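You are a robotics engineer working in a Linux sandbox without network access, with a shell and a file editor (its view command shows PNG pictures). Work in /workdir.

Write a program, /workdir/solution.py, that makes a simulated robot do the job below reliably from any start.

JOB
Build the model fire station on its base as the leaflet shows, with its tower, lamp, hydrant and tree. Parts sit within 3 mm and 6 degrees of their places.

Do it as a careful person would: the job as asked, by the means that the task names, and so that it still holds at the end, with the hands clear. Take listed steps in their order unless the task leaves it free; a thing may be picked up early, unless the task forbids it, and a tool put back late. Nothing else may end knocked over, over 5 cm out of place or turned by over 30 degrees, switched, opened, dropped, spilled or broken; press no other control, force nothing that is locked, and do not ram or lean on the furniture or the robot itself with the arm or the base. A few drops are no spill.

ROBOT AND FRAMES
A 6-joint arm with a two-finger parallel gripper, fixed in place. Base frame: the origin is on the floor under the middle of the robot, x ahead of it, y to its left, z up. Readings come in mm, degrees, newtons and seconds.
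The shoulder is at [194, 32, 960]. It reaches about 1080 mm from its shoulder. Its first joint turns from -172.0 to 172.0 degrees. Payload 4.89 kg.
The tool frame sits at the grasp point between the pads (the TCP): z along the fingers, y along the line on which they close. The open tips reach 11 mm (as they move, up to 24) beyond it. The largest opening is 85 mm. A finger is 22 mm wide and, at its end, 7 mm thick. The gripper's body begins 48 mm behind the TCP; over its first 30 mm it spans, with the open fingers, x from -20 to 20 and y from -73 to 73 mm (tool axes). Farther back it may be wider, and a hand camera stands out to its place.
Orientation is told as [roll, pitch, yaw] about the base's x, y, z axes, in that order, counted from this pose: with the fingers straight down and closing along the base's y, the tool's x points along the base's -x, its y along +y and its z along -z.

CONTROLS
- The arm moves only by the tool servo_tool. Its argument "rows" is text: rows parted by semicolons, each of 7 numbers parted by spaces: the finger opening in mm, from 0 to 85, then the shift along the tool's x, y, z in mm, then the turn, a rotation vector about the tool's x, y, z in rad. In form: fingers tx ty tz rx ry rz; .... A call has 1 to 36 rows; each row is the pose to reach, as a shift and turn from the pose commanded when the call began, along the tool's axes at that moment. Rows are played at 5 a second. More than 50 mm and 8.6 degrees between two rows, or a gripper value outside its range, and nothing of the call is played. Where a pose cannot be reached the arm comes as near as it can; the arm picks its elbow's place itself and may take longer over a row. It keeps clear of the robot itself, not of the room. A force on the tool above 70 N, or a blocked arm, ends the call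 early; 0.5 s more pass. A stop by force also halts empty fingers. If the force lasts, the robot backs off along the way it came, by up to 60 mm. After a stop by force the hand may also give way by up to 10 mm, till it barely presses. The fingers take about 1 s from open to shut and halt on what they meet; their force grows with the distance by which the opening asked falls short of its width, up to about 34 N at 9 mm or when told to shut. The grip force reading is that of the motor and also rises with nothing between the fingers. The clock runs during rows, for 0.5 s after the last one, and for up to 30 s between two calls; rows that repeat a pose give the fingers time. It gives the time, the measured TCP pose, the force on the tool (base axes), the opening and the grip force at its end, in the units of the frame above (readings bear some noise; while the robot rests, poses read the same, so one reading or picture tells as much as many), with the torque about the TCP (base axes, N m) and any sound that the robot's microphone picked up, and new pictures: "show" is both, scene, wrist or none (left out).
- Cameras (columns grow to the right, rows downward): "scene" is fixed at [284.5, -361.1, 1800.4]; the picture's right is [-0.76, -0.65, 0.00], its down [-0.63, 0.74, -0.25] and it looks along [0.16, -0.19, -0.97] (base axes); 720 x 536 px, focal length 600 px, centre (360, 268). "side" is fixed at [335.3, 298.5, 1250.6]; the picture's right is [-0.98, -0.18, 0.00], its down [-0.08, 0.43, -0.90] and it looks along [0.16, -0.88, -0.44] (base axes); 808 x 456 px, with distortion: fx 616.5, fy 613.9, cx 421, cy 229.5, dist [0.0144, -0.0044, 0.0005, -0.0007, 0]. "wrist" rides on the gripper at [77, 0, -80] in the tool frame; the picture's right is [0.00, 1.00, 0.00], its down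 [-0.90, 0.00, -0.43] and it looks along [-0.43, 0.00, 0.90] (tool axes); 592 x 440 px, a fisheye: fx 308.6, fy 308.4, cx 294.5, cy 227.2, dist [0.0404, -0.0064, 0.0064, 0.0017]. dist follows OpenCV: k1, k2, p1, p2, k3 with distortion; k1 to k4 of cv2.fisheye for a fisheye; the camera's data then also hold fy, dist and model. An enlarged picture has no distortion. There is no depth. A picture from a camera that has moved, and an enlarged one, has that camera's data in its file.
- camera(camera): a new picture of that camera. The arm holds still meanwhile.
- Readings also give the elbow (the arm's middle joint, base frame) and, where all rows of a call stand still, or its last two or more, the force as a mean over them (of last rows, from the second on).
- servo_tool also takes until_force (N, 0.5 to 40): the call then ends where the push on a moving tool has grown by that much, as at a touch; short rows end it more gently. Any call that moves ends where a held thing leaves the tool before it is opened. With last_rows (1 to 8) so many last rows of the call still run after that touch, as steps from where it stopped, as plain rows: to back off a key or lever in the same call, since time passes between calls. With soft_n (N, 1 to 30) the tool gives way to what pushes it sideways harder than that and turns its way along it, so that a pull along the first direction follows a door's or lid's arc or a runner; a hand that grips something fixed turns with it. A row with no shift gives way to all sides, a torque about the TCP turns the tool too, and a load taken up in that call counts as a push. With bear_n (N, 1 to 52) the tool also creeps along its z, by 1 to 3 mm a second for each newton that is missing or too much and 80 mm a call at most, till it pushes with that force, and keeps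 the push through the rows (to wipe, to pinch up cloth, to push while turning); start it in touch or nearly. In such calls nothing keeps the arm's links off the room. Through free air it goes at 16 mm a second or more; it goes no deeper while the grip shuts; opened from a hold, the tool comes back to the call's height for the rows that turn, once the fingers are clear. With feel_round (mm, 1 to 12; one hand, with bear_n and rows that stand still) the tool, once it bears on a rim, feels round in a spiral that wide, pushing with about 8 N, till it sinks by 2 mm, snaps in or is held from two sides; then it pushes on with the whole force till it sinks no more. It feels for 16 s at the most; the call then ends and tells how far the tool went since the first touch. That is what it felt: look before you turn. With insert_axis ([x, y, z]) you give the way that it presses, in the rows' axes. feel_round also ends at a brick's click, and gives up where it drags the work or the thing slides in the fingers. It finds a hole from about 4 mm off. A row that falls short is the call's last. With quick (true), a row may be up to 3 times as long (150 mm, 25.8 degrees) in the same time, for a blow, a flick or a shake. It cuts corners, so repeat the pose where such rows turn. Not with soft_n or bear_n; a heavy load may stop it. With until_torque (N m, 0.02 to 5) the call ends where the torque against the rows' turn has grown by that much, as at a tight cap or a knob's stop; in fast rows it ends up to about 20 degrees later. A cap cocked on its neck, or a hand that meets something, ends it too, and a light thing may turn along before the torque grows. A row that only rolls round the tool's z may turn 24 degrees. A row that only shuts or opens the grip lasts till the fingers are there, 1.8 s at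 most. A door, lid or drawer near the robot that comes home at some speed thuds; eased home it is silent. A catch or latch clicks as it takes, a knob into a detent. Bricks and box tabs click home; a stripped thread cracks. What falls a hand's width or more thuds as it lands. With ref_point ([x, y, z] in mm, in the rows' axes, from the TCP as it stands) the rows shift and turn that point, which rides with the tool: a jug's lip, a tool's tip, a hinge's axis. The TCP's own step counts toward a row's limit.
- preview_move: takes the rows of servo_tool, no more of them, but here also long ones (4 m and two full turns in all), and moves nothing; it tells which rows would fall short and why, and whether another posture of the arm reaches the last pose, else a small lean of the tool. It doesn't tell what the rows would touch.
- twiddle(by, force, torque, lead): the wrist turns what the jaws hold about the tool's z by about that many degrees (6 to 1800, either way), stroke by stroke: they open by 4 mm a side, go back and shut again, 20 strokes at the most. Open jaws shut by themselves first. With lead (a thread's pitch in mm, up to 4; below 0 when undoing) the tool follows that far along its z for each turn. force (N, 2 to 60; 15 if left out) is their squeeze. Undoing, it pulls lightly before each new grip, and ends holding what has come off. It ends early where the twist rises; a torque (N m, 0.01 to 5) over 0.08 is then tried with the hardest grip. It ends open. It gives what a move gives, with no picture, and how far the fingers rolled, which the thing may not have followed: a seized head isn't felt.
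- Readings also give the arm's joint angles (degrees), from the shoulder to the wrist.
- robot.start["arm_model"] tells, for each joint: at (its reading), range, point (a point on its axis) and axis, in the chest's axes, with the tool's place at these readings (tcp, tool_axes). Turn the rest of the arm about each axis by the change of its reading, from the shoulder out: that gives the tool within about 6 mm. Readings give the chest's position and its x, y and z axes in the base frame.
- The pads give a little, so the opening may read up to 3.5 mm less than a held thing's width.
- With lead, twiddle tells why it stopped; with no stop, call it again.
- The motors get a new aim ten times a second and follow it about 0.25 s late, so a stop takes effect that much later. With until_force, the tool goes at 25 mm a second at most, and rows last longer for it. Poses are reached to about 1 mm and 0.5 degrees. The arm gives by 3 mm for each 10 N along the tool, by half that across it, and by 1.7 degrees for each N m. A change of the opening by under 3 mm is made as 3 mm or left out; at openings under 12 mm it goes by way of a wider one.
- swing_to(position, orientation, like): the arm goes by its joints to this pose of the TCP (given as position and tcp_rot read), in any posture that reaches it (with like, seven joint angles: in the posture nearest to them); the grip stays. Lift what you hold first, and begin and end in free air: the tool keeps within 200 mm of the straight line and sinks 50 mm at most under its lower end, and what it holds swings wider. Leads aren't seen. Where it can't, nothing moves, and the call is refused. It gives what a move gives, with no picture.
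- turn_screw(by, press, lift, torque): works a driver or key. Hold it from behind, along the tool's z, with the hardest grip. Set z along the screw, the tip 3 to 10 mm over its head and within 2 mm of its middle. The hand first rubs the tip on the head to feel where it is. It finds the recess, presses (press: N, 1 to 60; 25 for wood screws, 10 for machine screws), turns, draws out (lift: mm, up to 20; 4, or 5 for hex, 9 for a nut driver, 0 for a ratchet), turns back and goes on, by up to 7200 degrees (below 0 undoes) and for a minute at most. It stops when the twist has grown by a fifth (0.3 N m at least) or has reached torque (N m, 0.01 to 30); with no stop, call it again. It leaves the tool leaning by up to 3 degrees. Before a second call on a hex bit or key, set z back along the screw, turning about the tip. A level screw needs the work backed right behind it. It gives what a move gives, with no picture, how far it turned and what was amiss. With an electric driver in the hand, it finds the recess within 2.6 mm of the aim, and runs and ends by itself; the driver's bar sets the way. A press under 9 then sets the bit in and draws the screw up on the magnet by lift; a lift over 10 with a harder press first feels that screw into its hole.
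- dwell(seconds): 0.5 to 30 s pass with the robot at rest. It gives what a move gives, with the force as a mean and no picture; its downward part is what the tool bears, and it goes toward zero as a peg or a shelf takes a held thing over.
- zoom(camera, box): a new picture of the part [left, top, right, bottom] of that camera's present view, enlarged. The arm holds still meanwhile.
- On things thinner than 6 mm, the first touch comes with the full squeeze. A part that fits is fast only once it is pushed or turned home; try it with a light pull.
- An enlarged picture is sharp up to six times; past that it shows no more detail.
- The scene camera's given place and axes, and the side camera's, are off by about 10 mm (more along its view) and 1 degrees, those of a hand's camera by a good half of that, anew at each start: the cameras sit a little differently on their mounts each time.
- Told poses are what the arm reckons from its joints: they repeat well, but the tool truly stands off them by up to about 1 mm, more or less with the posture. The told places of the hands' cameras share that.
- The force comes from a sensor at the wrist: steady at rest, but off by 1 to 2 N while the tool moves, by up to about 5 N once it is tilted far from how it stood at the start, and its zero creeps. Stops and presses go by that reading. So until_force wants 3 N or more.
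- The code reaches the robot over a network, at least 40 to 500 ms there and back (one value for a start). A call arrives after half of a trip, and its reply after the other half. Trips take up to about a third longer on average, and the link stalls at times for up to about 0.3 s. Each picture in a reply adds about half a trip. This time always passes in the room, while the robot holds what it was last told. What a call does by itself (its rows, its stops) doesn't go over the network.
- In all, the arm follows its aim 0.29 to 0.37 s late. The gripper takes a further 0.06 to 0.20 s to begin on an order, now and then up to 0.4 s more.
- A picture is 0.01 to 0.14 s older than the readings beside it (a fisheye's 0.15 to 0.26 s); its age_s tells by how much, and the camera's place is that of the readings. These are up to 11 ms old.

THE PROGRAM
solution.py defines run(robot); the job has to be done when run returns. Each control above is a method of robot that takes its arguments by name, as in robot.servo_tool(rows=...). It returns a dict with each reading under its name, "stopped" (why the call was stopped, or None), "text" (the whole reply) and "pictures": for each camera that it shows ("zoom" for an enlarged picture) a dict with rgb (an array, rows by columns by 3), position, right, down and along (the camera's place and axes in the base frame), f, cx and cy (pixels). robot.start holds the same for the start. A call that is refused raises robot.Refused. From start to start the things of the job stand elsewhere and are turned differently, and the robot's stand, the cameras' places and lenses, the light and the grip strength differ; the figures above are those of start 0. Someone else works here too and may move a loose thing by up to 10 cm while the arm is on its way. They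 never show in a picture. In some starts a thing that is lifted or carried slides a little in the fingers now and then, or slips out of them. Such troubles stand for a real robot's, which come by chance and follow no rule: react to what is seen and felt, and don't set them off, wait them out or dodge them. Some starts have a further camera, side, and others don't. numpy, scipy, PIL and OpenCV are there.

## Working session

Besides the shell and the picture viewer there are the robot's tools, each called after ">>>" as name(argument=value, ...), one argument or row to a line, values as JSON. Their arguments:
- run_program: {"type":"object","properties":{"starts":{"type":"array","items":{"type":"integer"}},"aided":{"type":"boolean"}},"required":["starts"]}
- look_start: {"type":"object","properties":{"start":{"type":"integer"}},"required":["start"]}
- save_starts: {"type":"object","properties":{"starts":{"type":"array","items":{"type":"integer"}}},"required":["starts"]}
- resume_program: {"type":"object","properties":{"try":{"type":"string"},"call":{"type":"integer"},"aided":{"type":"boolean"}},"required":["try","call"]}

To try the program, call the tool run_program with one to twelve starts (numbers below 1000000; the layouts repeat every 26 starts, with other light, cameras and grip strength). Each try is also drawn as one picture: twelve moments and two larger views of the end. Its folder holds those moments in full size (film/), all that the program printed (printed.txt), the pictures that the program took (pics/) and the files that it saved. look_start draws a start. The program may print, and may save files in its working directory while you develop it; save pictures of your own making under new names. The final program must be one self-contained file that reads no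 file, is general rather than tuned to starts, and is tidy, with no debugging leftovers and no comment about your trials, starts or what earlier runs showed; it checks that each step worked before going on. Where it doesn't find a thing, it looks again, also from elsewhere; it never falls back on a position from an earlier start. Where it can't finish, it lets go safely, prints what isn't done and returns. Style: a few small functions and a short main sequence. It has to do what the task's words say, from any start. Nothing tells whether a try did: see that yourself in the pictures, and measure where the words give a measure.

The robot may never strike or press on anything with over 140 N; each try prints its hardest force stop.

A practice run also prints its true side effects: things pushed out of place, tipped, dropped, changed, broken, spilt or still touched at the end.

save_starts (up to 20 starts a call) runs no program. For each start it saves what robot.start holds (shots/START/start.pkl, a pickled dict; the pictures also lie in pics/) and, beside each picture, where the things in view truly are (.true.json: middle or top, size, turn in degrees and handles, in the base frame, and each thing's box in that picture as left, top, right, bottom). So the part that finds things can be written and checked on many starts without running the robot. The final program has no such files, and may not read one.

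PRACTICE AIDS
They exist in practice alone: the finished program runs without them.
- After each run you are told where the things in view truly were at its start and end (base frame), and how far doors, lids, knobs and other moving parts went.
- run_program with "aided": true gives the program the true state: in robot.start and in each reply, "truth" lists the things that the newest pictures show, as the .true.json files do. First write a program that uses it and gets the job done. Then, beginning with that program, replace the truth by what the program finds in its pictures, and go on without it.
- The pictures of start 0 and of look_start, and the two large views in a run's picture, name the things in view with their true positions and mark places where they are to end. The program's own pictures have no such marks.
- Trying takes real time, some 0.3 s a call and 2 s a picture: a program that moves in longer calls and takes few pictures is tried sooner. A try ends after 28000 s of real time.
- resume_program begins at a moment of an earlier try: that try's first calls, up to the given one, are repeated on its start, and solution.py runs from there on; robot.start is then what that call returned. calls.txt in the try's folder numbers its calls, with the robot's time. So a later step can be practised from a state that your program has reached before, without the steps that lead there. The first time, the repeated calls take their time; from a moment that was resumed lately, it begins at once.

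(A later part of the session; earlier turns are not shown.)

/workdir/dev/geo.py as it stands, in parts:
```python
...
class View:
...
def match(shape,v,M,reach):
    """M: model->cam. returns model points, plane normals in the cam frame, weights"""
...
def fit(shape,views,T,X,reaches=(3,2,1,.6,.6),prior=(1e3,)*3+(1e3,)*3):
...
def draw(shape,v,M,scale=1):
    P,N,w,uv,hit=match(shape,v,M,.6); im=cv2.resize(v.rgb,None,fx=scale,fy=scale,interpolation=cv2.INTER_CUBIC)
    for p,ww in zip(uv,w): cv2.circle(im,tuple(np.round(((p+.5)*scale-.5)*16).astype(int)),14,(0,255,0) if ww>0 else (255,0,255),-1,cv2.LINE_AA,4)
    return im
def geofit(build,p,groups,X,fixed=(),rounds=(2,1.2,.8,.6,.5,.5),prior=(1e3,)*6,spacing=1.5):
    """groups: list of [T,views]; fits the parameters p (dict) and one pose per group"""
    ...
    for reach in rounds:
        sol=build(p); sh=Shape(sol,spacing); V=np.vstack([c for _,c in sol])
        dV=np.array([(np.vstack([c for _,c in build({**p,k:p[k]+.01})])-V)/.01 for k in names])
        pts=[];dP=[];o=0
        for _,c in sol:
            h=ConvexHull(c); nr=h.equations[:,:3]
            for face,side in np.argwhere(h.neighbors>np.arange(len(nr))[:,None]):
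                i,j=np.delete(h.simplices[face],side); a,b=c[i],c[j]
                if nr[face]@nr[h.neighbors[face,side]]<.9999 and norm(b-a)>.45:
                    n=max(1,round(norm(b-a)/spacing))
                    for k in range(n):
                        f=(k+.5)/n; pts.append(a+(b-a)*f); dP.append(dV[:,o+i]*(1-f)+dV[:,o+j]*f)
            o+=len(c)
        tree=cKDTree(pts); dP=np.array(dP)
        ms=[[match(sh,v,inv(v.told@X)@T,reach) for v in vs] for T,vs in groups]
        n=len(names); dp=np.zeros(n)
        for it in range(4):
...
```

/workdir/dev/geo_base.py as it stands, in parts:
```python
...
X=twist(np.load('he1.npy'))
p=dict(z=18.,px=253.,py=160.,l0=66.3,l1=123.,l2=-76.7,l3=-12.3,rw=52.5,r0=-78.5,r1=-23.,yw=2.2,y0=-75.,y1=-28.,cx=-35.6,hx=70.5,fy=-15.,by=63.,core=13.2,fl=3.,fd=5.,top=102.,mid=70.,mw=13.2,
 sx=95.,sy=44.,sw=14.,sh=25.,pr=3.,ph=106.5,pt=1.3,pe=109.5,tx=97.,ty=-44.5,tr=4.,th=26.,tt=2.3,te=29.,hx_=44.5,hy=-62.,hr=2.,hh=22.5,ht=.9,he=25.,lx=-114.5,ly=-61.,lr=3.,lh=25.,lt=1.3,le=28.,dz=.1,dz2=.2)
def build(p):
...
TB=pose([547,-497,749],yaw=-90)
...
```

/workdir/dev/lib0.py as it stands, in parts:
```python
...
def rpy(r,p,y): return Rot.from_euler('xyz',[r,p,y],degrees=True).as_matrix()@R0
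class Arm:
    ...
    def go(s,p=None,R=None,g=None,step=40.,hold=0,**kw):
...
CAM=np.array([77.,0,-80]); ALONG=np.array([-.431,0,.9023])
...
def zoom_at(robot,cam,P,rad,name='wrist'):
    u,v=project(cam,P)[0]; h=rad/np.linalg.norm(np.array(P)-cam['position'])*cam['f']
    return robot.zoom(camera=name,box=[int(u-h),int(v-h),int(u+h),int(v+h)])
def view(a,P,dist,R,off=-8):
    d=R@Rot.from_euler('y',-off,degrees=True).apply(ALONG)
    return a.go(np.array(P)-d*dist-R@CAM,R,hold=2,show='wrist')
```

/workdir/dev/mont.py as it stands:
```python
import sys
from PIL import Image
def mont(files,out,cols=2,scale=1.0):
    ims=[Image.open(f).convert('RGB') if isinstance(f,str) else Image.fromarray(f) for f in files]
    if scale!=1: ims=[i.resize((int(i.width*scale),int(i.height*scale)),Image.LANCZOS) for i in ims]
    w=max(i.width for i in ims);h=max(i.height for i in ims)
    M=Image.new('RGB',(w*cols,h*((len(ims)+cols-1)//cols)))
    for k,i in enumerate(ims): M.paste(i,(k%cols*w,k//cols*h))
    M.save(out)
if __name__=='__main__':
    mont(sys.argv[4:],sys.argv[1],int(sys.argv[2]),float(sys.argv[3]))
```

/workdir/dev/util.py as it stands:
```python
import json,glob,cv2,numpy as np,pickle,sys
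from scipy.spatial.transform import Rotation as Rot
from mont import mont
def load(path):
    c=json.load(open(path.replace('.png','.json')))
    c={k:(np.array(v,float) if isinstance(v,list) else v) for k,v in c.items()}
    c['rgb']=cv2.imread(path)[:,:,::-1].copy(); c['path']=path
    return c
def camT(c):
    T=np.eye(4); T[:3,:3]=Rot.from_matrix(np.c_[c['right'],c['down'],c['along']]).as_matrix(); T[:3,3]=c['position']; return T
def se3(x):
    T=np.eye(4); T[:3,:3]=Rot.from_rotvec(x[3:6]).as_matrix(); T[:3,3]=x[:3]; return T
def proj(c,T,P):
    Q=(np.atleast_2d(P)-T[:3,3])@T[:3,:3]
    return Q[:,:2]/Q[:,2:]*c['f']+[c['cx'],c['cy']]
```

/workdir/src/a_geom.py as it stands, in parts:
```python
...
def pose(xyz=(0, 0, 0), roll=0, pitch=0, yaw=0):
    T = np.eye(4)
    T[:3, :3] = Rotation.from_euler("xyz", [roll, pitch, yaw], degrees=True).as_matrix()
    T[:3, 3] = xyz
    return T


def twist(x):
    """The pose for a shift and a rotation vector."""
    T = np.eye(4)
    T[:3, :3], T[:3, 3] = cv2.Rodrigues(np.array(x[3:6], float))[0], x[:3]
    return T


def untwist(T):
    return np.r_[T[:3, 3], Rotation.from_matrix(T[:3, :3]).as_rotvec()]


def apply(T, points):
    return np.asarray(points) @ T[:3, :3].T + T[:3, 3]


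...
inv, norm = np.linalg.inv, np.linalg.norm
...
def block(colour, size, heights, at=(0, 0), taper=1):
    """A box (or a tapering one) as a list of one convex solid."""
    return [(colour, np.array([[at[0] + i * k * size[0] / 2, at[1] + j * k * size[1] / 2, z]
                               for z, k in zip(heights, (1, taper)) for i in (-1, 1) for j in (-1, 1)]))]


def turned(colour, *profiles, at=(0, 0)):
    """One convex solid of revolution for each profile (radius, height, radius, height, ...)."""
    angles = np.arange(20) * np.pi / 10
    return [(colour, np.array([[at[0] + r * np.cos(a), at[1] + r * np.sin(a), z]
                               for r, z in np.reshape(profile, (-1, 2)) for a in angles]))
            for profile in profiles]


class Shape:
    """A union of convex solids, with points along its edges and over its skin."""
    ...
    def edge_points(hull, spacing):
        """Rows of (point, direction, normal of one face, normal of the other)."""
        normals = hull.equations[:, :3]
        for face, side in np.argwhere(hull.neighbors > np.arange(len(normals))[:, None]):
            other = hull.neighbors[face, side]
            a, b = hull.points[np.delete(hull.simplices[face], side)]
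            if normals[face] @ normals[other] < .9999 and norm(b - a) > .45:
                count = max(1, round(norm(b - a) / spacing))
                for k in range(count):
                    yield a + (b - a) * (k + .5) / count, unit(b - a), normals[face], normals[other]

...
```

View /workdir/dev/v.png

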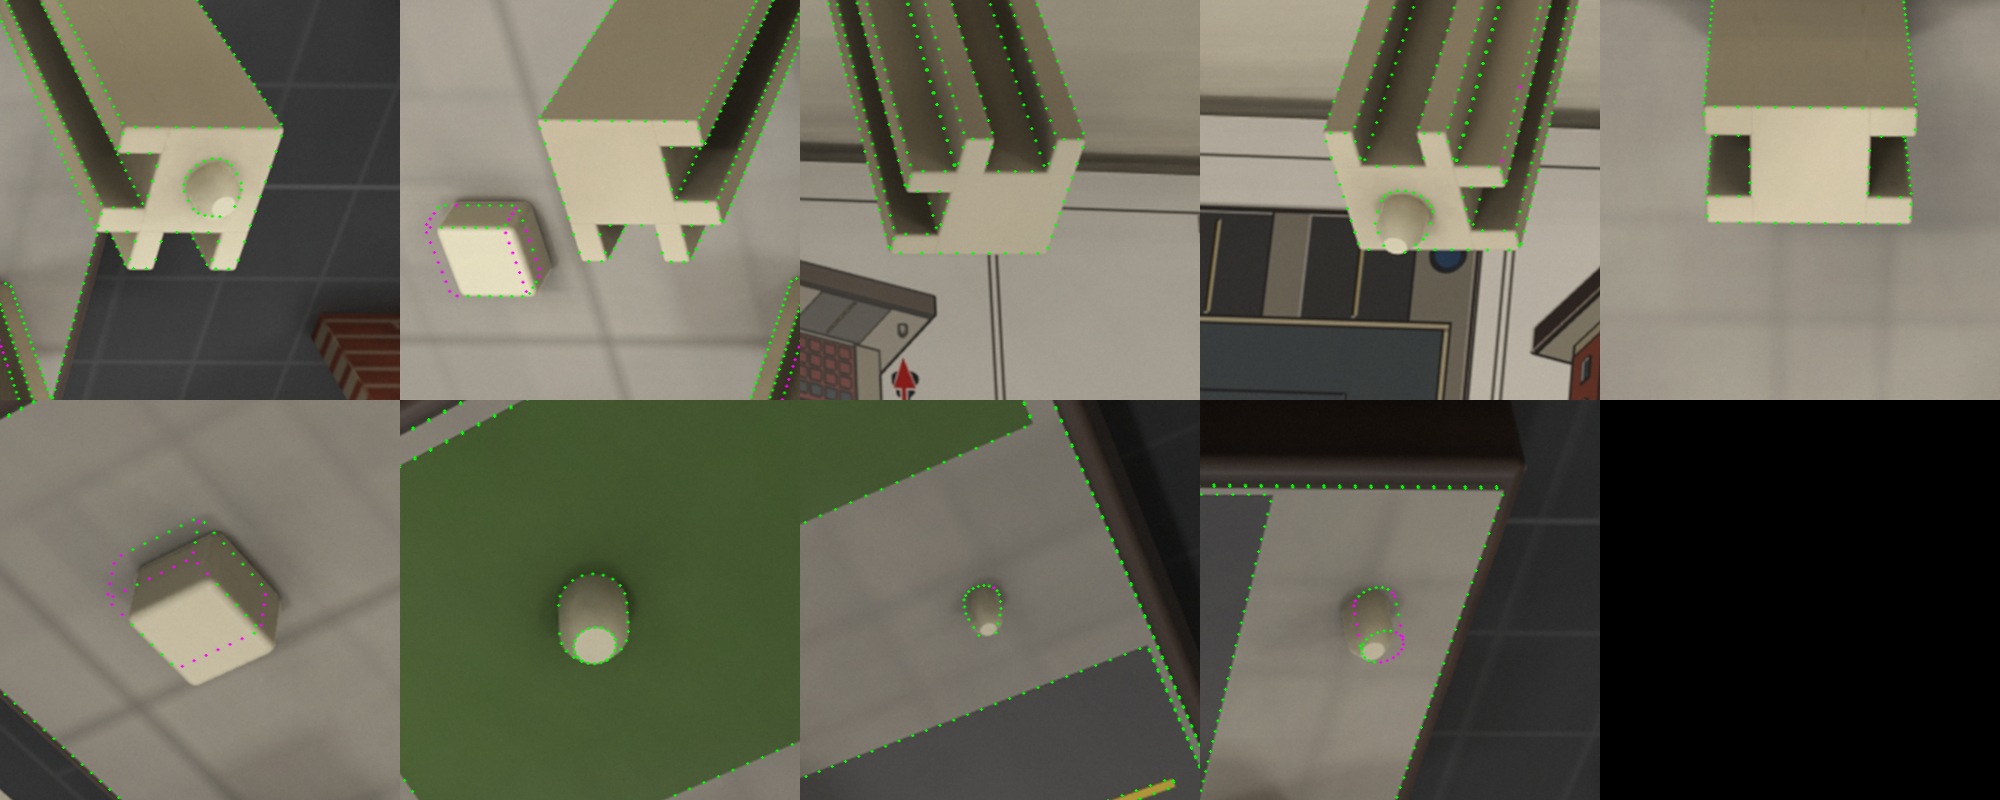

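```bash
cd /workdir/dev && sed -i 's/norm(b - a) > .45/norm(b - a) > .22/' ../src/a_geom.py && sed -i 's/norm(b-a)>.45/norm(b-a)>.22/' geo.py && sed -i 's/sx=95.,sy=44.,sw=14.,sh=25./sx=93.7,sy=42.6,sw=13.,sh=25./; s/lx=-114.5,ly=-61.,lr=3.,lh=25.,lt=1.3,le=28./lx=-113.3,ly=-61.,lr=3.,lh=23.5,lt=1.3,le=26./; s/th=26.,tt=2.3,te=29./th=23.5,tt=2.4,te=26./; s/hh=22.5,ht=.9,he=25./hh=22.,ht=.9,he=24./; s/cx=-35.6/cx=-35.3/; s/by=63./by=62.6/; s/top=102.,/top=102.5,/' geo_base.py && cat >> geo_base.py <<'E'
from scipy.optimize import least_squares
pickle.dump((p,[g[0] for g in groups]),open('gb.pkl','wb'))
ms=[[(v,)+match(sh,v,inv(v.told@X)@T,.5) for v in vs] for T,vs in groups]
def res(x,per=False):
    out=[]
    for m in ms:
        o=[]
        for v,P,N,w,_,_ in m:
            Q=apply(inv(v.told@twist(x[:6]))@TB@twist(x[6:12]),P)
            if len(x)>12: r2=((Q[:,:2]/Q[:,2:])**2).sum(1,keepdims=True); Q[:,:2]*=1+x[12]+x[13]*r2
            o.append(((Q*N).sum(1)*np.sqrt(w))[w>.3])
        o=np.concatenate(o); out.append(o if per else o*np.sqrt(1000/len(o)))
    return out if per else np.concatenate(out)
for n in (12,14):
    x=least_squares(res,np.r_[untwist(X),np.zeros(n-6)],x_scale='jac').x
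    print(x[:3].round(2),np.degrees(x[3:6]).round(3),x[6:9].round(2),np.degrees(x[9:12]).round(3),x[12:],[round(float(np.median(abs(o))),2) for o in res(x,True)])
    if n==12: np.save('he1b.npy',x[:6])
E
OMP_NUM_THREADS=1 python3 geo_base.py
```

```text
0.09740090370178223 (4, 7840, 3) (408, 4)
7.14298152923584
median |r| 0.099 px=252.34 py=159.57 l0=66.56 l1=123.09 l2=-76.76 l3=-12.14 rw=52.38 r0=-78.66 r1=-23.17 yw=1.90 y0=-74.68 y1=-28.13 cx=-35.25 hx=70.59 fy=-15.09 by=62.54 core=13.23 fl=3.16 fd=4.94 top=102.55 mid=70.04 mw=13.33 sx=92.80 sy=42.32 sw=13.68 sh=27.25 pr=2.82 ph=105.40 pt=1.27 pe=108.31 tx=96.88 ty=-44.45 tr=4.05 th=23.56 tt=2.49 te=26.01 hx_=44.39 hy=-62.57 hr=2.11 hh=19.52? ht=1.04 he=24.06 lx=-112.89 ly=-60.42 lr=3.14 lh=22.39? lt=1.53 le=26.26
[-0.35  0.04 -1.38] [-0.   -0.   -0.04]
[-0.73  0.85 -1.19] [ 0.02  0.05 -0.06]
[-0.77  0.09 -1.47] [ 0.01  0.04 -0.04]
[-0.56  0.28 -1.25] [ 0.02  0.03 -0.04]
[-0.35  0.28 -1.35] [ 0.03  0.03 -0.03]
[-0.04  0.25 -1.36] [ 0.01  0.03 -0.06]
[-0.73  0.26 -1.07] [ 0.01  0.03 -0.05]
[-0.4   0.11 -1.37] [ 0.01  0.02 -0.05]
[-0.62  0.06 -1.22] [ 0.    0.03 -0.05]
[-0.19  0.64 -1.34] [-0.02  0.04 -0.07]
[-0.05 -0.27 -1.82] [-0.01  0.04 -0.06]
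[-0.11 -0.43 -1.74] [ 0.02  0.06 -0.06]
[-0.78 -0.04 -1.88] [-0.01  0.02 -0.08]
[-2.03  1.12 -1.24] [-0.    0.01 -0.03]
[-0.37  1.86 -1.44] [-0.01  0.04 -0.04]
[-1.66  3.63 -1.83] [ 0.021  0.422 -0.347] [-0.43  0.2   0.27] [0.075 0.051 0.096] [] [0.17, 0.19, 0.13, 0.13, 0.17, 0.13, 0.15, 0.14, 0.18, 0.23, 0.26, 0.11, 0.26, 0.19, 0.11]
[-1.69  3.31 -0.44] [-0.043  0.43  -0.351] [-0.41  0.19  0.3 ] [0.07 0.04 0.1 ] [-0.005148   -0.00197481] [0.17, 0.19, 0.13, 0.14, 0.17, 0.14, 0.16, 0.15, 0.19, 0.23, 0.26, 0.13, 0.23, 0.19, 0.07]
```

```bash
cd /workdir/dev && cat > geo_parts.py <<'E'
from geo import *
from types import SimpleNamespace as NS
Z=[View(load(p)) for p in sorted(glob.glob('../runs/006_start1/pics/*zoom.png'))]
L=[View(c) for c in pickle.load(open('../runs/009_start1/s2.pkl','rb'))]
X=twist(np.load('he1b.npy'))
V=dict(zip('long short door name tower lamp hyd tree spire belfry roof'.split(),[Z[9+2*i:11+2*i] for i in range(11)])); V['lamp'].append(L[26])
wall=lambda p: block('brick',(p['l'],p['t']),(0,p['h']))
def tower(p):
    q=NS(**p); return block('cream',(q.w,q.w),(0,q.a))+block('brick',(q.w,q.w),(q.a,q.b))+block('cream',(q.w,q.w),(q.b,q.c))+block('cream',(q.p,q.p),(q.c,q.d))
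def belfry(p):
    q=NS(**p); S=block('white',(q.w,q.w),(0,q.a))+block('white',(q.w2,q.w2),(q.b,q.c))+block('cream',(q.p,q.p),(q.c,q.d))
    for i in(-1,1):
        for j in(-1,1): S+=block('white',(q.cw,q.cw),(q.a,q.b),(i*q.co,j*q.co))
    return S
def spire(p):
    q=NS(**p); return block('teal',(q.w,q.w),(0,q.a))+block('teal',(q.w2,q.w2),(q.a,q.b),taper=.04)+turned('brass',(.8,q.b,q.r,q.c,.4,q.d))
def roof(p):
    q=NS(**p); return block('cream',(q.l,q.w),(0,q.a))+block('slate',(q.l2,q.w2),(q.a-.2,q.a+.15))+block('paving',(q.cl,q.cw),(q.a,q.b))+block('slate',(q.tl,q.tw),(q.b,q.c))
def lamp(p):
    q=NS(**p); return turned('blue',(q.r0,0,q.r0,q.z0),(q.r1,q.z0,q.r1,q.z1,q.r2,q.z2),(q.r2,q.z2,q.r3,q.z3),(q.r5,q.z5,q.r5,q.z6,.5,q.z7))+turned('cream',(q.r3+.5,q.z3,q.r4,q.z4,q.r4,q.z5))
def hyd(p):
    q=NS(**p); return turned('yellow',(q.r0,0,q.r0,q.z0),(q.r1,q.z0,q.r1,q.z1),(q.r2,q.z1,q.r2,q.z2),(q.r3,q.z2,q.r4,q.z3),(q.r5,q.z3,q.r5,q.z4))
def tree(p):
    q=NS(**p); return turned('brown',(q.r0,0,q.r0,q.z0),(q.r1,q.z0,q.r1,14,3.5,18),(3.5,18,3.5,27))+turned('green',(6,26,q.a,31,q.b,40,q.c,50,q.d,60,q.e,66,q.f,q.h))
J={'long':(wall,dict(l=126.,t=6.,h=84.),[619,-252,748],-90),'short':(wall,dict(l=63.,t=6.,h=84.),[544,-197,748],-90),'door':(wall,dict(l=56.,t=6.,h=52.),[467,-197,748],-90),'name':(wall,dict(l=126.,t=6.,h=32.),[394,-432,748],-90),
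'tower':(tower,dict(w=38.,a=8.,b=98.,c=104.,p=12.,d=111.),[328,-530,748],-176),
'belfry':(belfry,dict(w=34.,w2=34.,a=9.,b=28.,c=32.,p=11.,d=38.,cw=5.,co=13.5),[342,-825,748],-22),
'spire':(spire,dict(w=40.,w2=38.,a=8.,b=29.5,r=1.7,c=31.5,d=35.),[454,-688,748],-132),
'roof':(roof,dict(l=162.,w=99.,a=8.,l2=154.,w2=91.,cl=64.,cw=24.,b=24.,tl=68.,tw=28.,c=26.),[644,-822,748],118),
'lamp':(lamp,dict(r0=8.5,z0=3.,r1=5.5,z1=11.,r2=2.2,z2=15.,r3=1.8,z3=50.,r4=5.5,z4=53.,z5=63.,r5=6.3,z6=64.,z7=68.),[364,-277,748],0),
'hyd':(hyd,dict(r0=6.5,z0=2.,r1=5.4,z1=11.,r2=6.4,z2=12.5,r3=4.8,r4=3.,z3=16.,r5=1.4,z4=18.),[306,-596,740],0),
'tree':(tree,dict(r0=11.,z0=3.,r1=6.8,a=13.,b=17.,c=16.5,d=12.5,e=8.,f=3.8,h=70.),[364,-643,748],0)}
ims=[]
for n,(b,p,at,yaw) in J.items():
    pr=(3,3,.05,.001,.001,.05 if n not in('lamp','hyd','tree') else .001)
    T,_=fit(Shape(b(p),1.),V[n],pose(at,yaw=yaw),X,(2,1.5),pr)
    groups=[[T.copy(),[v]] for v in V[n]]; print(n,end=' ')
    sh=geofit(b,p,groups,X,prior=(.3,.3,.05,.001,.001,pr[5]),spacing=1.)
    print('    ',[(g[0][:3,3]-at).round(1) for g in groups])
    if n not in('long','short','door','name'): ims+=[draw(sh,vs[0],inv(vs[0].told@X)@T) for T,vs in groups][-1 if n=='lamp' else 0:][:1 if n!='hyd' else 2]
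mont(ims,'v.png',4,.8)
E
OMP_NUM_THREADS=1 python3 geo_parts.py
```

```text
long median |r| 0.060 l=126.41 t=5.92 h=83.65
     [array([-0.3,  0.6, -0.1]), array([-0.2,  0.5, -0.1])]
short median |r| 0.045 l=63.20 t=5.94 h=83.56
     [array([-0. ,  0.5, -0. ]), array([ 0.1,  0.6, -0. ])]
door median |r| 0.023 l=56.11 t=5.85 h=51.72
     [array([ 0. ,  0.4, -0. ]), array([ 0.2,  0.5, -0. ])]
name median |r| 0.048 l=126.47 t=5.87 h=31.74
     [array([ 0.4,  0.5, -0.1]), array([ 0.4,  0.6, -0.1])]
tower median |r| 0.069 w=38.37 a=9.42? b=99.03? c=103.68 p=11.25 d=110.66
     [array([ 0.2,  0.7, -0. ]), array([ 0.2,  0.6, -0. ])]
belfry median |r| 0.040 w=34.41 w2=34.17 a=8.14 b=30.30 c=30.28 p=11.60 d=37.01 cw=5.37 co=13.87
     [array([ 0.5,  0.8, -0. ]), array([ 0.3,  0.2, -0. ])]
spire median |r| 0.058 w=40.34 w2=38.23 a=8.15 b=34.26 r=1.96 c=35.66 d=34.35?
     [array([0.1, 0.1, 0. ]), array([-0.2,  0.2,  0. ])]
roof median |r| 0.051 l=162.16 w=99.34 a=7.80 l2=155.66 w2=92.10 cl=62.37 cw=25.73 b=23.44 tl=69.40 tw=27.62 c=23.43
     [array([-0.2, -0.7,  0. ]), array([-0.3, -0.9,  0.1])]
lamp median |r| 0.060 r0=8.66 z0=2.65 r1=5.79 z1=11.35 r2=2.34 z2=14.65 r3=1.76 z3=49.71 r4=6.14 z4=53.11 z5=63.20 r5=7.10 z6=64.19 z7=68.85
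     [array([ 0. ,  0.8, -0. ]), array([ 0.1,  0.5, -0. ]), array([ 0.2,  0.5, -0. ])]
hyd median |r| 0.064 r0=6.55 z0=1.04 r1=4.82 z1=11.89 r2=6.30 z2=11.95 r3=4.62 r4=3.08 z3=15.45 r5=1.16 z4=17.26
     [array([ 0.3,  0.5, -0. ]), array([ 0. ,  0.4, -0. ])]
tree median |r| 0.141 r0=11.18 z0=1.50 r1=6.77 a=13.36? b=18.52 c=16.66 d=12.63 e=8.01 f=4.10 h=69.33
     [array([ 0.1,  0.5, -0. ]), array([ 0. ,  0.4, -0. ])]
```

View /workdir/dev/v.png

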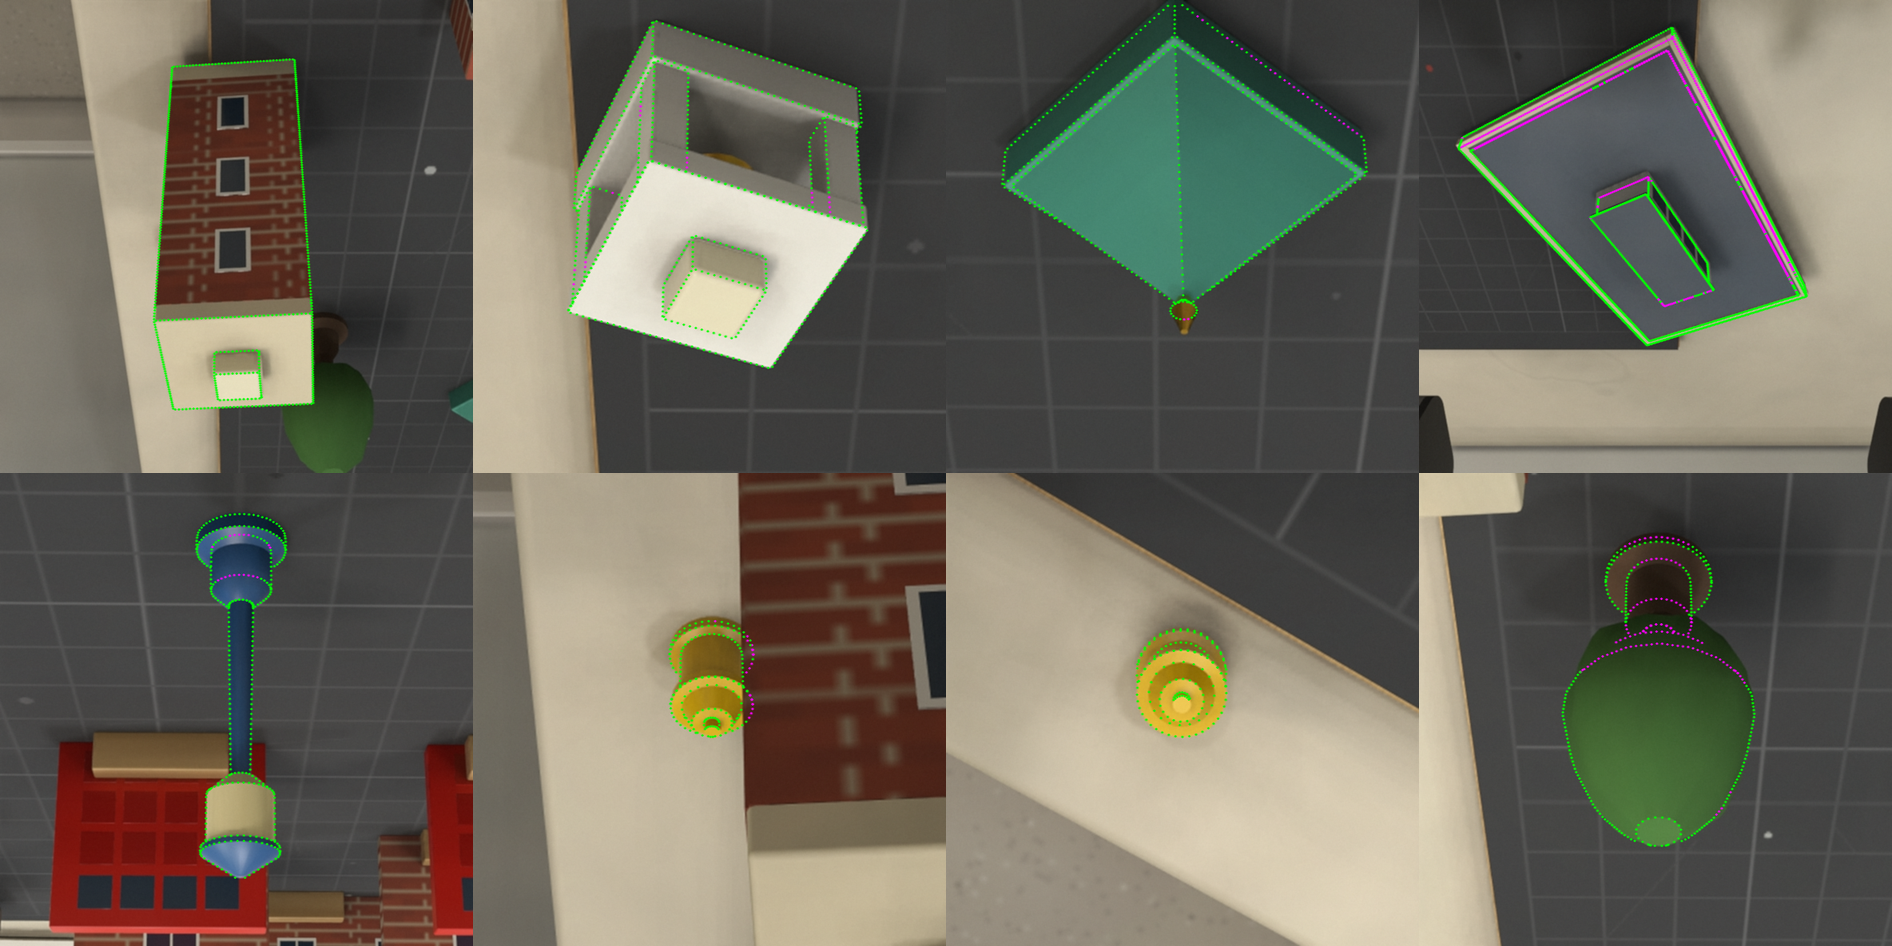

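```bash
cd /workdir && cat dev/lib0.py > solution.py && cat >> solution.py <<'E'
def run(robot):
    a=Arm(robot); out=[]
    def keep(tag,r):
        p=dict(list(r['pictures'].values())[0]); p['tag']=tag; p['tcp']=a.last['position']; p['rot']=a.last['tcp_rot']; p['w']=a.last['grip_width']; out.append(p)
    def err(r): return (np.array(r['position'])-goal).round(1).tolist(),r['tcp_rot'],r['ft_force'],r.get('mean force'),r['clock']
    r=robot.camera(camera='side')
    for n,p,rad in [('tree',[364,-643,783],45),('roof',[644,-822,761],60),('spire',[454,-688,765],45),('belfry',[342,-825,767],45),('lamp',[364,-277,782],45)]:
        keep(n,zoom_at(robot,r['pictures']['side'],p,rad,'side'))
    a.go([480,-560,980],rpy(0,-20,-40))
    for n,p,rad,yaw,pit,d in [('roof',[644,-822,761],90,-40,-30,280),('roof',[644,-822,761],90,-75,-35,290),('tree',[364,-643,783],45,-150,-35,250),('hyd',[306,-596,749],30,-180,-30,300)]:
        R=rpy(0,pit,yaw); dd=R@Rot.from_euler('y',5,degrees=True).apply(ALONG); q=np.array(p)-dd*d-R@CAM
        a.go([q[0],q[1],960],R)
        r=view(a,np.array(p,float),d,R,off=-5); keep(n,zoom_at(robot,r['pictures']['wrist'],p,rad))
        if n=='roof': keep(n,zoom_at(robot,r['pictures']['wrist'],p,45))
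        assert np.linalg.norm(a.p-r['position'])<3, r['text']
    a.go(a.p*[1,1,0]+[0,0,980]); a.go([600,-100,960],rpy(0,0,-90)); a.go([720,-60,860],rpy(0,0,0))
    for g in (85,60,40,20,6):
        r=a.go(g=g,hold=5); keep('g%d'%g,robot.zoom(camera='wrist',box=[int(295-40-g*1.6),200,int(295+40+g*1.6),400]))
    rng=np.random.default_rng(0)
    for k in range(4):
        goal=np.array([550,-450,950.])+rng.normal(0,30,3)*[1,1,.3]; Rg=rpy(0,0,-90)
        r=a.go(goal,Rg); print('go',err(r))
        r=a.go(); print('  stay',err(r))
        for i in range(3):
            e=goal-r['position']; Re=Rg@rpy(*r['tcp_rot']).T
            r=a.go(a.p+e,Re@a.R); print('  fix',err(r))
        for i in range(3):
            goal[2]-=3; r=a.go(a.p-[0,0,3],until_force=4); print('  down',err(r))
        goal[2]-=30; r=a.go(a.p-[0,0,30],until_force=4,step=4); print('  down',err(r))
    pickle.dump(out,open('s3.pkl','wb'))
    print(' '*1500)
E
```

```text
(no output)
```

>>> run_program(
  starts=[1],
  aided=true,
)

```text
start 1: the program ran to its end; ended at 88 s after 70 calls; force stops 0; side effects: none; picture: runs/010_start1/film.png
truly, at the start (base frame, mm): diorama base middle [547.0, -497.0, 803.0], turned -90.0 degrees; long brick wall middle [619.0, -252.0, 790.0], turned -90.0 degrees; short brick wall middle [544.0, -297.0, 790.0], turned -90.0 degrees; short brick wall middle [544.0, -197.0, 790.0], turned -90.0 degrees; red bay door middle [467.0, -297.0, 774.0], turned -90.0 degrees; red bay door middle [467.0, -197.0, 774.0], turned -90.0 degrees; name wall middle [394.0, -432.0, 764.0], turned -90.0 degrees; station roof middle [644.0, -822.0, 761.0], turned 118.0 degrees; hose tower middle [328.0, -530.0, 803.0], turned -176.0 degrees; belfry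 middle [342.0, -825.0, 767.0], turned -22.0 degrees; green spire middle [454.0, -688.0, 765.0], turned -132.0 degrees; street lamp middle [364.0, -277.0, 782.0], turned 146.0 degrees; hydrant middle [306.0, -596.0, 749.0], turned 58.0 degrees; model tree middle [364.0, -643.0, 783.0], turned 55.0 degrees; black work board middle [489.0, -497.0, 749.0], turned -90.0 degrees; leaflet middle [796.0, -455.0, 873.0], turned -92.0 degrees
truly, at the end (base frame, mm): diorama base middle [547.0, -497.0, 803.0], turned -90.0 degrees; long brick wall middle [619.0, -252.0, 790.0], turned -90.0 degrees; short brick wall middle [544.0, -297.0, 790.0], turned -90.0 degrees; short brick wall middle [544.0, -197.0, 790.0], turned -90.0 degrees; red bay door middle [467.0, -297.0, 774.0], turned -90.0 degrees; red bay door middle [467.0, -197.0, 774.0], turned -90.0 degrees; name wall middle [394.0, -432.0, 764.0], turned -90.0 degrees; station roof middle [644.0, -822.0, 761.0], turned 118.0 degrees; hose tower middle [328.0, -530.0, 803.0], turned -176.0 degrees; belfry middle [342.0, -825.0, 767.0], turned -22.0 degrees; green spire middle [454.0, -688.0, 765.0], turned -132.0 degrees; street lamp middle [364.0, -277.0, 782.0], turned 146.0 degrees; hydrant middle [306.0, -596.0, 749.0], turned 58.0 degrees; model tree middle [364.0, -643.0, 783.0], turned 55.0 degrees; black work board middle [489.0, -497.0, 749.0], turned -90.0 degrees; leaflet middle [796.0, -455.0, 873.0], turned -92.0 degrees
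.5)
  down ([-0.4, 0.7, 0.2], [0.3, 0.3, -90.0], [0.3, -0.2, 0.0], None, 72.6)
  down ([-0.3, 0.4, 0.1], [0.3, 0.3, -90.0], [0.1, -0.2, 0.4], None, 73.6)
  down ([-0.1, 0.5, 0.3], [0.3, 0.3, -90.0], [-0.1, 0.4, 0.5], None, 74.7)
  down ([-0.2, 0.5, 0.5], [0.3, 0.3, -90.0], [-0.1, 0.0, 0.8], None, 77.1)
go ([-0.3, -0.2, 0.8], [0.1, 0.0, -90.0], [0.1, 0.2, -0.2], None, 78.5)
  stay ([-0.2, -0.1, 0.8], [-0.1, 0.0, -90.0], [0.4, 0.2, 0.4], [0.08, 0.11, -0.14], 79.6)
  fix ([-0.3, -0.1, -0.5], [-0.1, 0.0, -90.0], [-0.1, -0.3, 0.2], None, 80.6)
  fix ([-0.3, -0.1, -0.4], [-0.1, 0.0, -90.0], [0.1, -0.1, 0.3], None, 81.7)
  fix ([0.6, 0.2, 0.5], [-0.1, 0.0, -90.0], [0.1, -0.1, 0.1], None, 82.7)
  down ([0.7, 0.5, 0.5], [-0.1, 0.0, -90.0], [-0.2, -0.2, -0.1], None, 83.8)
  down ([0.6, 0.4, 0.5], [-0.1, 0.0, -90.0], [0.3, 0.1, 0.4], None, 84.8)
  down ([1.2, -0.6, 0.3], [-0.1, 0.0, -90.0], [0.0, 0.2, 0.5], None, 85.8)
  down ([1.0, -0.3, 0.6], [-0.1, 0.0, -90.0], [0.4, -0.1, -0.1], None, 88.3)
```

```bash
cd /workdir/dev && cut -c1-150 ../runs/010_start1/printed.txt; python3 - <<'E'
from util import *
L=pickle.load(open('../runs/010_start1/s3.pkl','rb'))
print([(i,l['tag']) for i,l in enumerate(L)])
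f=lambda im: cv2.resize(im[:,max(0,im.shape[1]//2-im.shape[0]//2):][:,:im.shape[0]],(480,480),interpolation=cv2.INTER_AREA)
mont([f(L[i]['rgb']) for i in (0,5,6,8,9,10,13,15)],'v.png',4,1)
E
```

```text
go ([-0.6, -0.8, 0.1], [-0.2, 0.2, -90.1], [0.4, -0.1, 0.3], None, 45.5)
  stay ([-0.3, -0.7, 0.3], [-0.3, 0.1, -90.0], [-0.1, 0.0, 0.2], [0.13, -0.05, 0.22], 46.6)
  fix ([0.3, 0.7, -0.5], [0.4, -0.2, -90.0], [0.2, -0.2, 0.2], None, 47.7)
  fix ([-0.4, -0.8, -0.3], [-0.2, 0.1, -90.0], [0.2, -0.3, 0.4], None, 48.7)
  fix ([0.3, 0.5, 0.8], [-0.2, 0.1, -90.0], [0.0, 0.0, 0.1], None, 49.8)
  down ([0.3, 0.3, 0.6], [-0.3, 0.1, -90.0], [0.4, -0.1, 0.3], None, 50.8)
  down ([0.2, 0.5, 0.5], [-0.2, 0.1, -90.0], [-0.1, 0.0, 0.8], None, 51.8)
  down ([0.2, 0.5, 0.5], [-0.2, 0.1, -90.0], [0.0, 0.0, 1.0], None, 52.9)
  down ([0.3, 0.4, 0.6], [-0.2, 0.1, -90.0], [0.2, -0.2, 0.3], None, 55.3)
go ([0.1, -0.6, 0.4], [-0.1, 0.0, -90.0], [-0.2, -0.3, -0.2], None, 56.4)
  stay ([-0.0, -0.3, 0.1], [-0.1, 0.0, -90.0], [0.0, 0.0, -0.3], [-0.19, -0.06, -0.32], 57.4)
  fix ([-0.0, -0.3, 0.1], [-0.1, 0.0, -90.0], [-0.2, 0.0, -0.3], None, 58.5)
  fix ([-0.0, -0.4, 0.1], [-0.1, 0.0, -90.0], [-0.1, 0.0, -0.2], None, 59.5)
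  fix ([-0.6, 0.6, 0.2], [0.3, 0.2, -90.0], [-0.1, -0.8, -0.5], None, 60.5)
  down ([-0.6, 0.7, 0.0], [0.3, 0.2, -90.0], [-0.2, -0.1, 0.1], None, 61.6)
  down ([-0.5, 0.7, 0.0], [0.3, 0.2, -90.0], [-0.1, -0.6, 0.7], None, 62.6)
  down ([-0.6, 0.5, -0.2], [0.3, 0.2, -90.0], [-0.3, -0.3, 0.1], None, 63.7)
  down ([-0.6, 0.7, 0.2], [0.3, 0.2, -90.0], [0.0, -0.1, 0.5], None, 66.1)
go ([-0.3, -0.6, 0.5], [-0.2, -0.1, -90.0], [-0.2, -0.3, 0.2], None, 67.3)
  stay ([-0.3, -0.5, 0.4], [-0.1, 0.0, -90.0], [-0.3, 0.1, -0.1], [-0.19, -0.25, 0.08], 68.4)
  fix ([-0.3, -0.5, 0.3], [-0.1, 0.0, -90.0], [-0.2, -0.4, 0.1], None, 69.5)
  fix ([0.7, -0.0, -0.6], [-0.1, 0.0, -90.0], [-0.2, -0.4, 0.3], None, 70.5)
  fix ([-0.4, 0.4, 0.4], [0.3, 0.2, -90.0], [0.0, -0.1, 0.4], None, 71.5)
  down ([-0.4, 0.7, 0.2], [0.3, 0.3, -90.0], [0.3, -0.2, 0.0], None, 72.6)
  down ([-0.3, 0.4, 0.1], [0.3, 0.3, -90.0], [0.1, -0.2, 0.4], None, 73.6)
  down ([-0.1, 0.5, 0.3], [0.3, 0.3, -90.0], [-0.1, 0.4, 0.5], None, 74.7)
  down ([-0.2, 0.5, 0.5], [0.3, 0.3, -90.0], [-0.1, 0.0, 0.8], None, 77.1)
go ([-0.3, -0.2, 0.8], [0.1, 0.0, -90.0], [0.1, 0.2, -0.2], None, 78.5)
  stay ([-0.2, -0.1, 0.8], [-0.1, 0.0, -90.0], [0.4, 0.2, 0.4], [0.08, 0.11, -0.14], 79.6)
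  fix ([-0.3, -0.1, -0.5], [-0.1, 0.0, -90.0], [-0.1, -0.3, 0.2], None, 80.6)
  fix ([-0.3, -0.1, -0.4], [-0.1, 0.0, -90.0], [0.1, -0.1, 0.3], None, 81.7)
  fix ([0.6, 0.2, 0.5], [-0.1, 0.0, -90.0], [0.1, -0.1, 0.1], None, 82.7)
  down ([0.7, 0.5, 0.5], [-0.1, 0.0, -90.0], [-0.2, -0.2, -0.1], None, 83.8)
  down ([0.6, 0.4, 0.5], [-0.1, 0.0, -90.0], [0.3, 0.1, 0.4], None, 84.8)
  down ([1.2, -0.6, 0.3], [-0.1, 0.0, -90.0], [0.0, 0.2, 0.5], None, 85.8)
  down ([1.0, -0.3, 0.6], [-0.1, 0.0, -90.0], [0.4, -0.1, -0.1], None, 88.3)
                                                                                                                                                      
[(0, 'tree'), (1, 'roof'), (2, 'spire'), (3, 'belfry'), (4, 'lamp'), (5, 'roof'), (6, 'roof'), (7, 'roof'), (8, 'roof'), (9, 'tree'), (10, 'hyd'), (11, 'g85'), (12, 'g60'), (13, 'g40'), (14, 'g20'), (15, 'g6')]
```

View /workdir/dev/v.png

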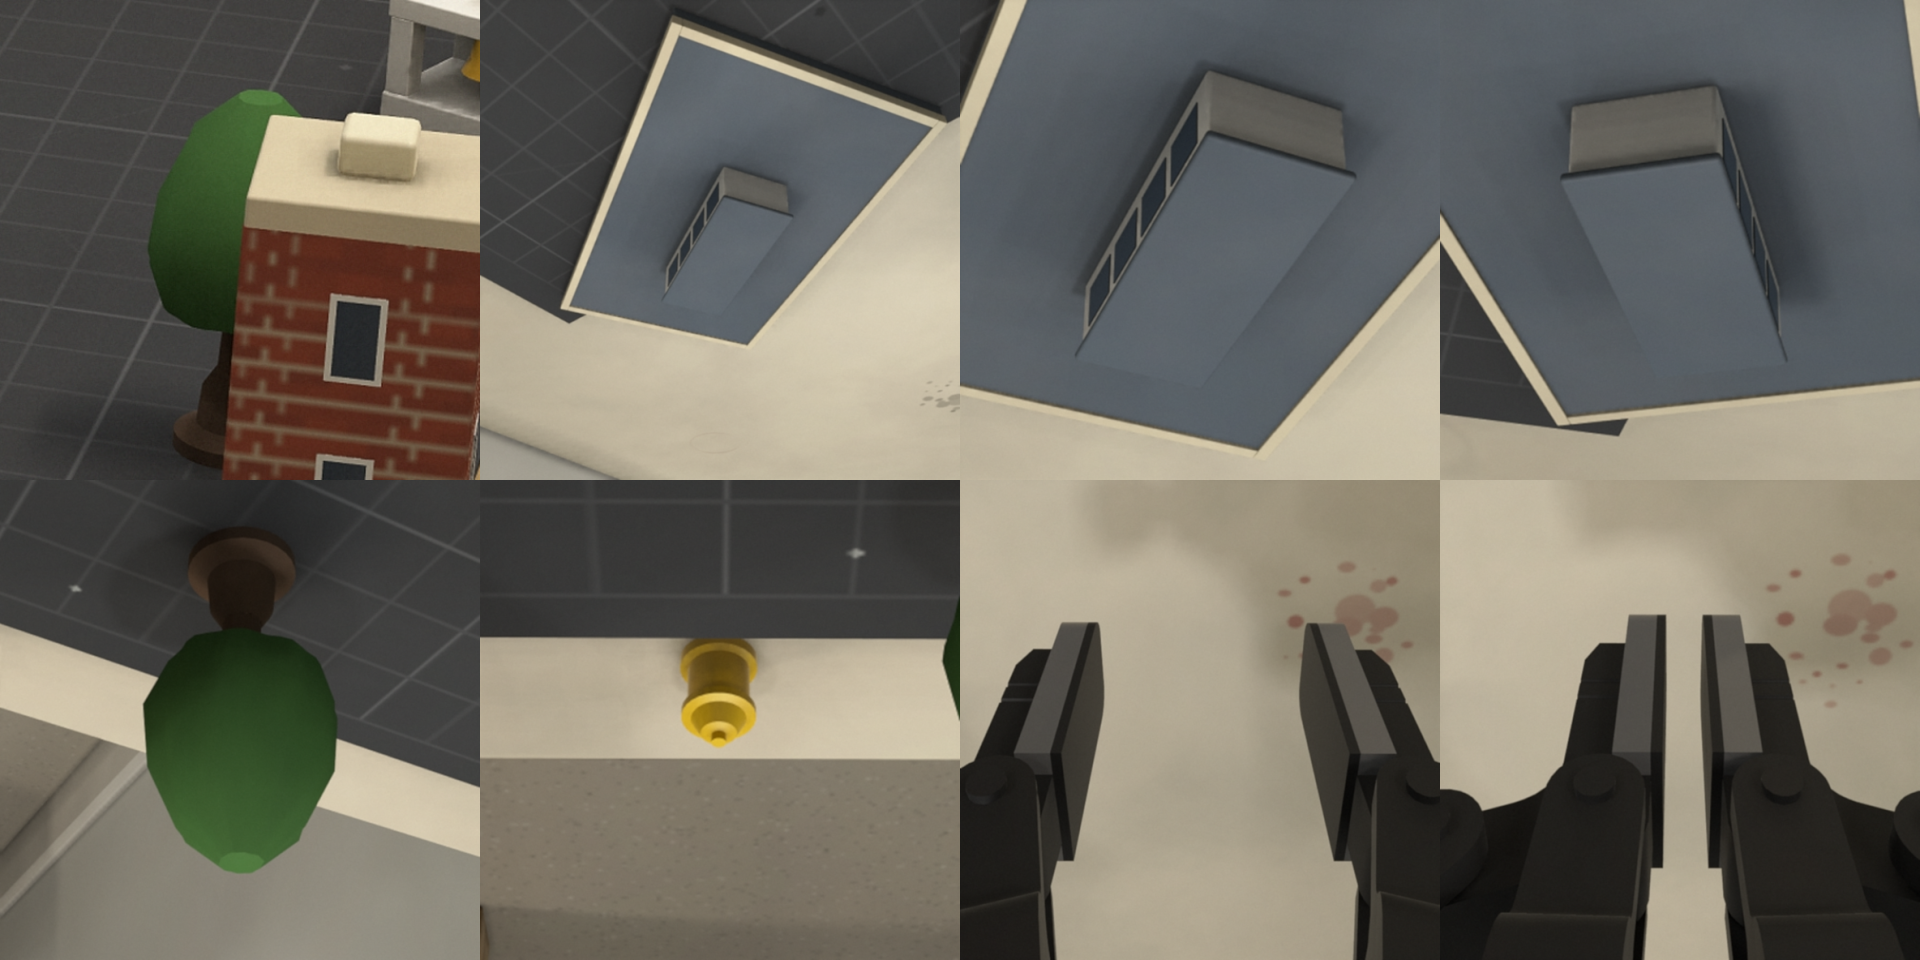

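```bash
cd /workdir && cat dev/lib0.py > solution.py && cat >> solution.py <<'E'
def run(robot):
    a=Arm(robot); out=[]
    def go(tag,p=None,R=None,**kw):
        r=a.go(p,R,show='wrist',**kw); c=dict(r['pictures']['wrist']); del c['rgb']
        out.append((tag,a.p.copy(),a.R.copy(),c,r['position'],r['tcp_rot'],r['joint angles'],r['clock']))
    go('start',[560,-450,950],rpy(0,0,-90))
    for i in range(4): go('stay')
    for ax in (0,1):
        e=np.eye(3)[ax]
        for s in [1]*10+[-1]*14: go('xy'[ax],a.p+.25*s*e)
    for s in [1]*8+[-1]*10: go('rx',None,Rot.from_euler('x',.1*s,degrees=True).as_matrix()@a.R)
    for s in [1]*5+[-1]*7: go('rz',None,Rot.from_euler('z',.1*s,degrees=True).as_matrix()@a.R)
    for k in range(3):
        go('up',a.p+[0,0,10]); go('dn',a.p-[0,0,10])
    c=dict(robot.start['pictures']['wrist']); del c['rgb']
    pickle.dump((out,c,robot.start['position'],robot.start['tcp_rot']),open('s4.pkl','wb'))
E
cat > dev/an4.py <<'E'
from util import *
out,c0,p0,r0=pickle.load(open(sys.argv[1],'rb'))
R0=np.diag([-1.,1,-1])
def ikfull(p,R):
    C=p-242*R[:,2]-[60,0,960]
    j1=np.arctan2(C[1],C[0])-np.arcsin(134/np.hypot(*C[:2]))
    n=np.array([-np.sin(j1),np.cos(j1),0]); e=np.array([np.cos(j1),np.sin(j1),0]); w=np.cross(n,R[:,2]); w/=np.linalg.norm(w)
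    W=C-134*n+100*w; D=np.linalg.norm(W); el=np.arccos((D*D-425**2-392**2)/2/425/392)
    j2=np.arctan2(W@e,W[2])-np.arctan2(392*np.sin(el),425+392*np.cos(el))
    return np.degrees([j1,j2,el,j2+el-np.arctan2(w[2],-w@e),np.arccos(n@R[:,2]),np.arctan2(-w@R[:,1],w@R[:,0])])
Ms=[]
for o in out:
    T=np.eye(4); T[:3,:3]=Rot.from_euler('xyz',o[5],degrees=True).as_matrix()@R0; T[:3,3]=o[4]; Ms.append(np.linalg.inv(T)@camT(o[3]))
Ms=np.array(Ms); M=np.eye(4); M[:3,3]=Ms[:,:3,3].mean(0); M[:3,:3]=Rot.from_matrix(Ms[:,:3,:3]).mean().as_matrix(); print(M.round(4),Ms[:,:3,3].std(0))
np.set_printoptions(suppress=True,linewidth=200,formatter={'float':lambda v:'%5.2f'%v})
q0=ikfull(out[0][1],out[0][2])
for o in out:
    T=camT(o[3])@np.linalg.inv(M); qc=ikfull(o[1],o[2]); qm=ikfull(T[:3,3],T[:3,:3])
    print('%-5s'%o[0],' '.join('%4d'%v for v in (qc-q0)*100),'|',' '.join('%3d'%v for v in np.round((qm-qc)*100)),'|',T[:3,3]-o[1])
E
```

```text
(no output)
```

>>> run_program(
  starts=[1],
  aided=true,
)

```text
start 1: the program ran to its end; ended at 104 s after 89 calls; force stops 0; side effects: none; picture: runs/011_start1/film.png
truly, at the start (base frame, mm): diorama base middle [547.0, -497.0, 803.0], turned -90.0 degrees; long brick wall middle [619.0, -252.0, 790.0], turned -90.0 degrees; short brick wall middle [544.0, -297.0, 790.0], turned -90.0 degrees; short brick wall middle [544.0, -197.0, 790.0], turned -90.0 degrees; red bay door middle [467.0, -297.0, 774.0], turned -90.0 degrees; red bay door middle [467.0, -197.0, 774.0], turned -90.0 degrees; name wall middle [394.0, -432.0, 764.0], turned -90.0 degrees; station roof middle [644.0, -822.0, 761.0], turned 118.0 degrees; hose tower middle [328.0, -530.0, 803.0], turned -176.0 degrees; belfry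 middle [342.0, -825.0, 767.0], turned -22.0 degrees; green spire middle [454.0, -688.0, 765.0], turned -132.0 degrees; street lamp middle [364.0, -277.0, 782.0], turned 146.0 degrees; hydrant middle [306.0, -596.0, 749.0], turned 58.0 degrees; model tree middle [364.0, -643.0, 783.0], turned 55.0 degrees; black work board middle [489.0, -497.0, 749.0], turned -90.0 degrees; leaflet middle [796.0, -455.0, 873.0], turned -92.0 degrees
truly, at the end (base frame, mm): diorama base middle [547.0, -497.0, 803.0], turned -90.0 degrees; long brick wall middle [619.0, -252.0, 790.0], turned -90.0 degrees; short brick wall middle [544.0, -297.0, 790.0], turned -90.0 degrees; short brick wall middle [544.0, -197.0, 790.0], turned -90.0 degrees; red bay door middle [467.0, -297.0, 774.0], turned -90.0 degrees; red bay door middle [467.0, -197.0, 774.0], turned -90.0 degrees; name wall middle [394.0, -432.0, 764.0], turned -90.0 degrees; station roof middle [644.0, -822.0, 761.0], turned 118.0 degrees; hose tower middle [328.0, -530.0, 803.0], turned -176.0 degrees; belfry middle [342.0, -825.0, 767.0], turned -22.0 degrees; green spire middle [454.0, -688.0, 765.0], turned -132.0 degrees; street lamp middle [364.0, -277.0, 782.0], turned 146.0 degrees; hydrant middle [306.0, -596.0, 749.0], turned 58.0 degrees; model tree middle [364.0, -643.0, 783.0], turned 55.0 degrees; black work board middle [489.0, -497.0, 749.0], turned -90.0 degrees; leaflet middle [796.0, -455.0, 873.0], turned -92.0 degrees
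```

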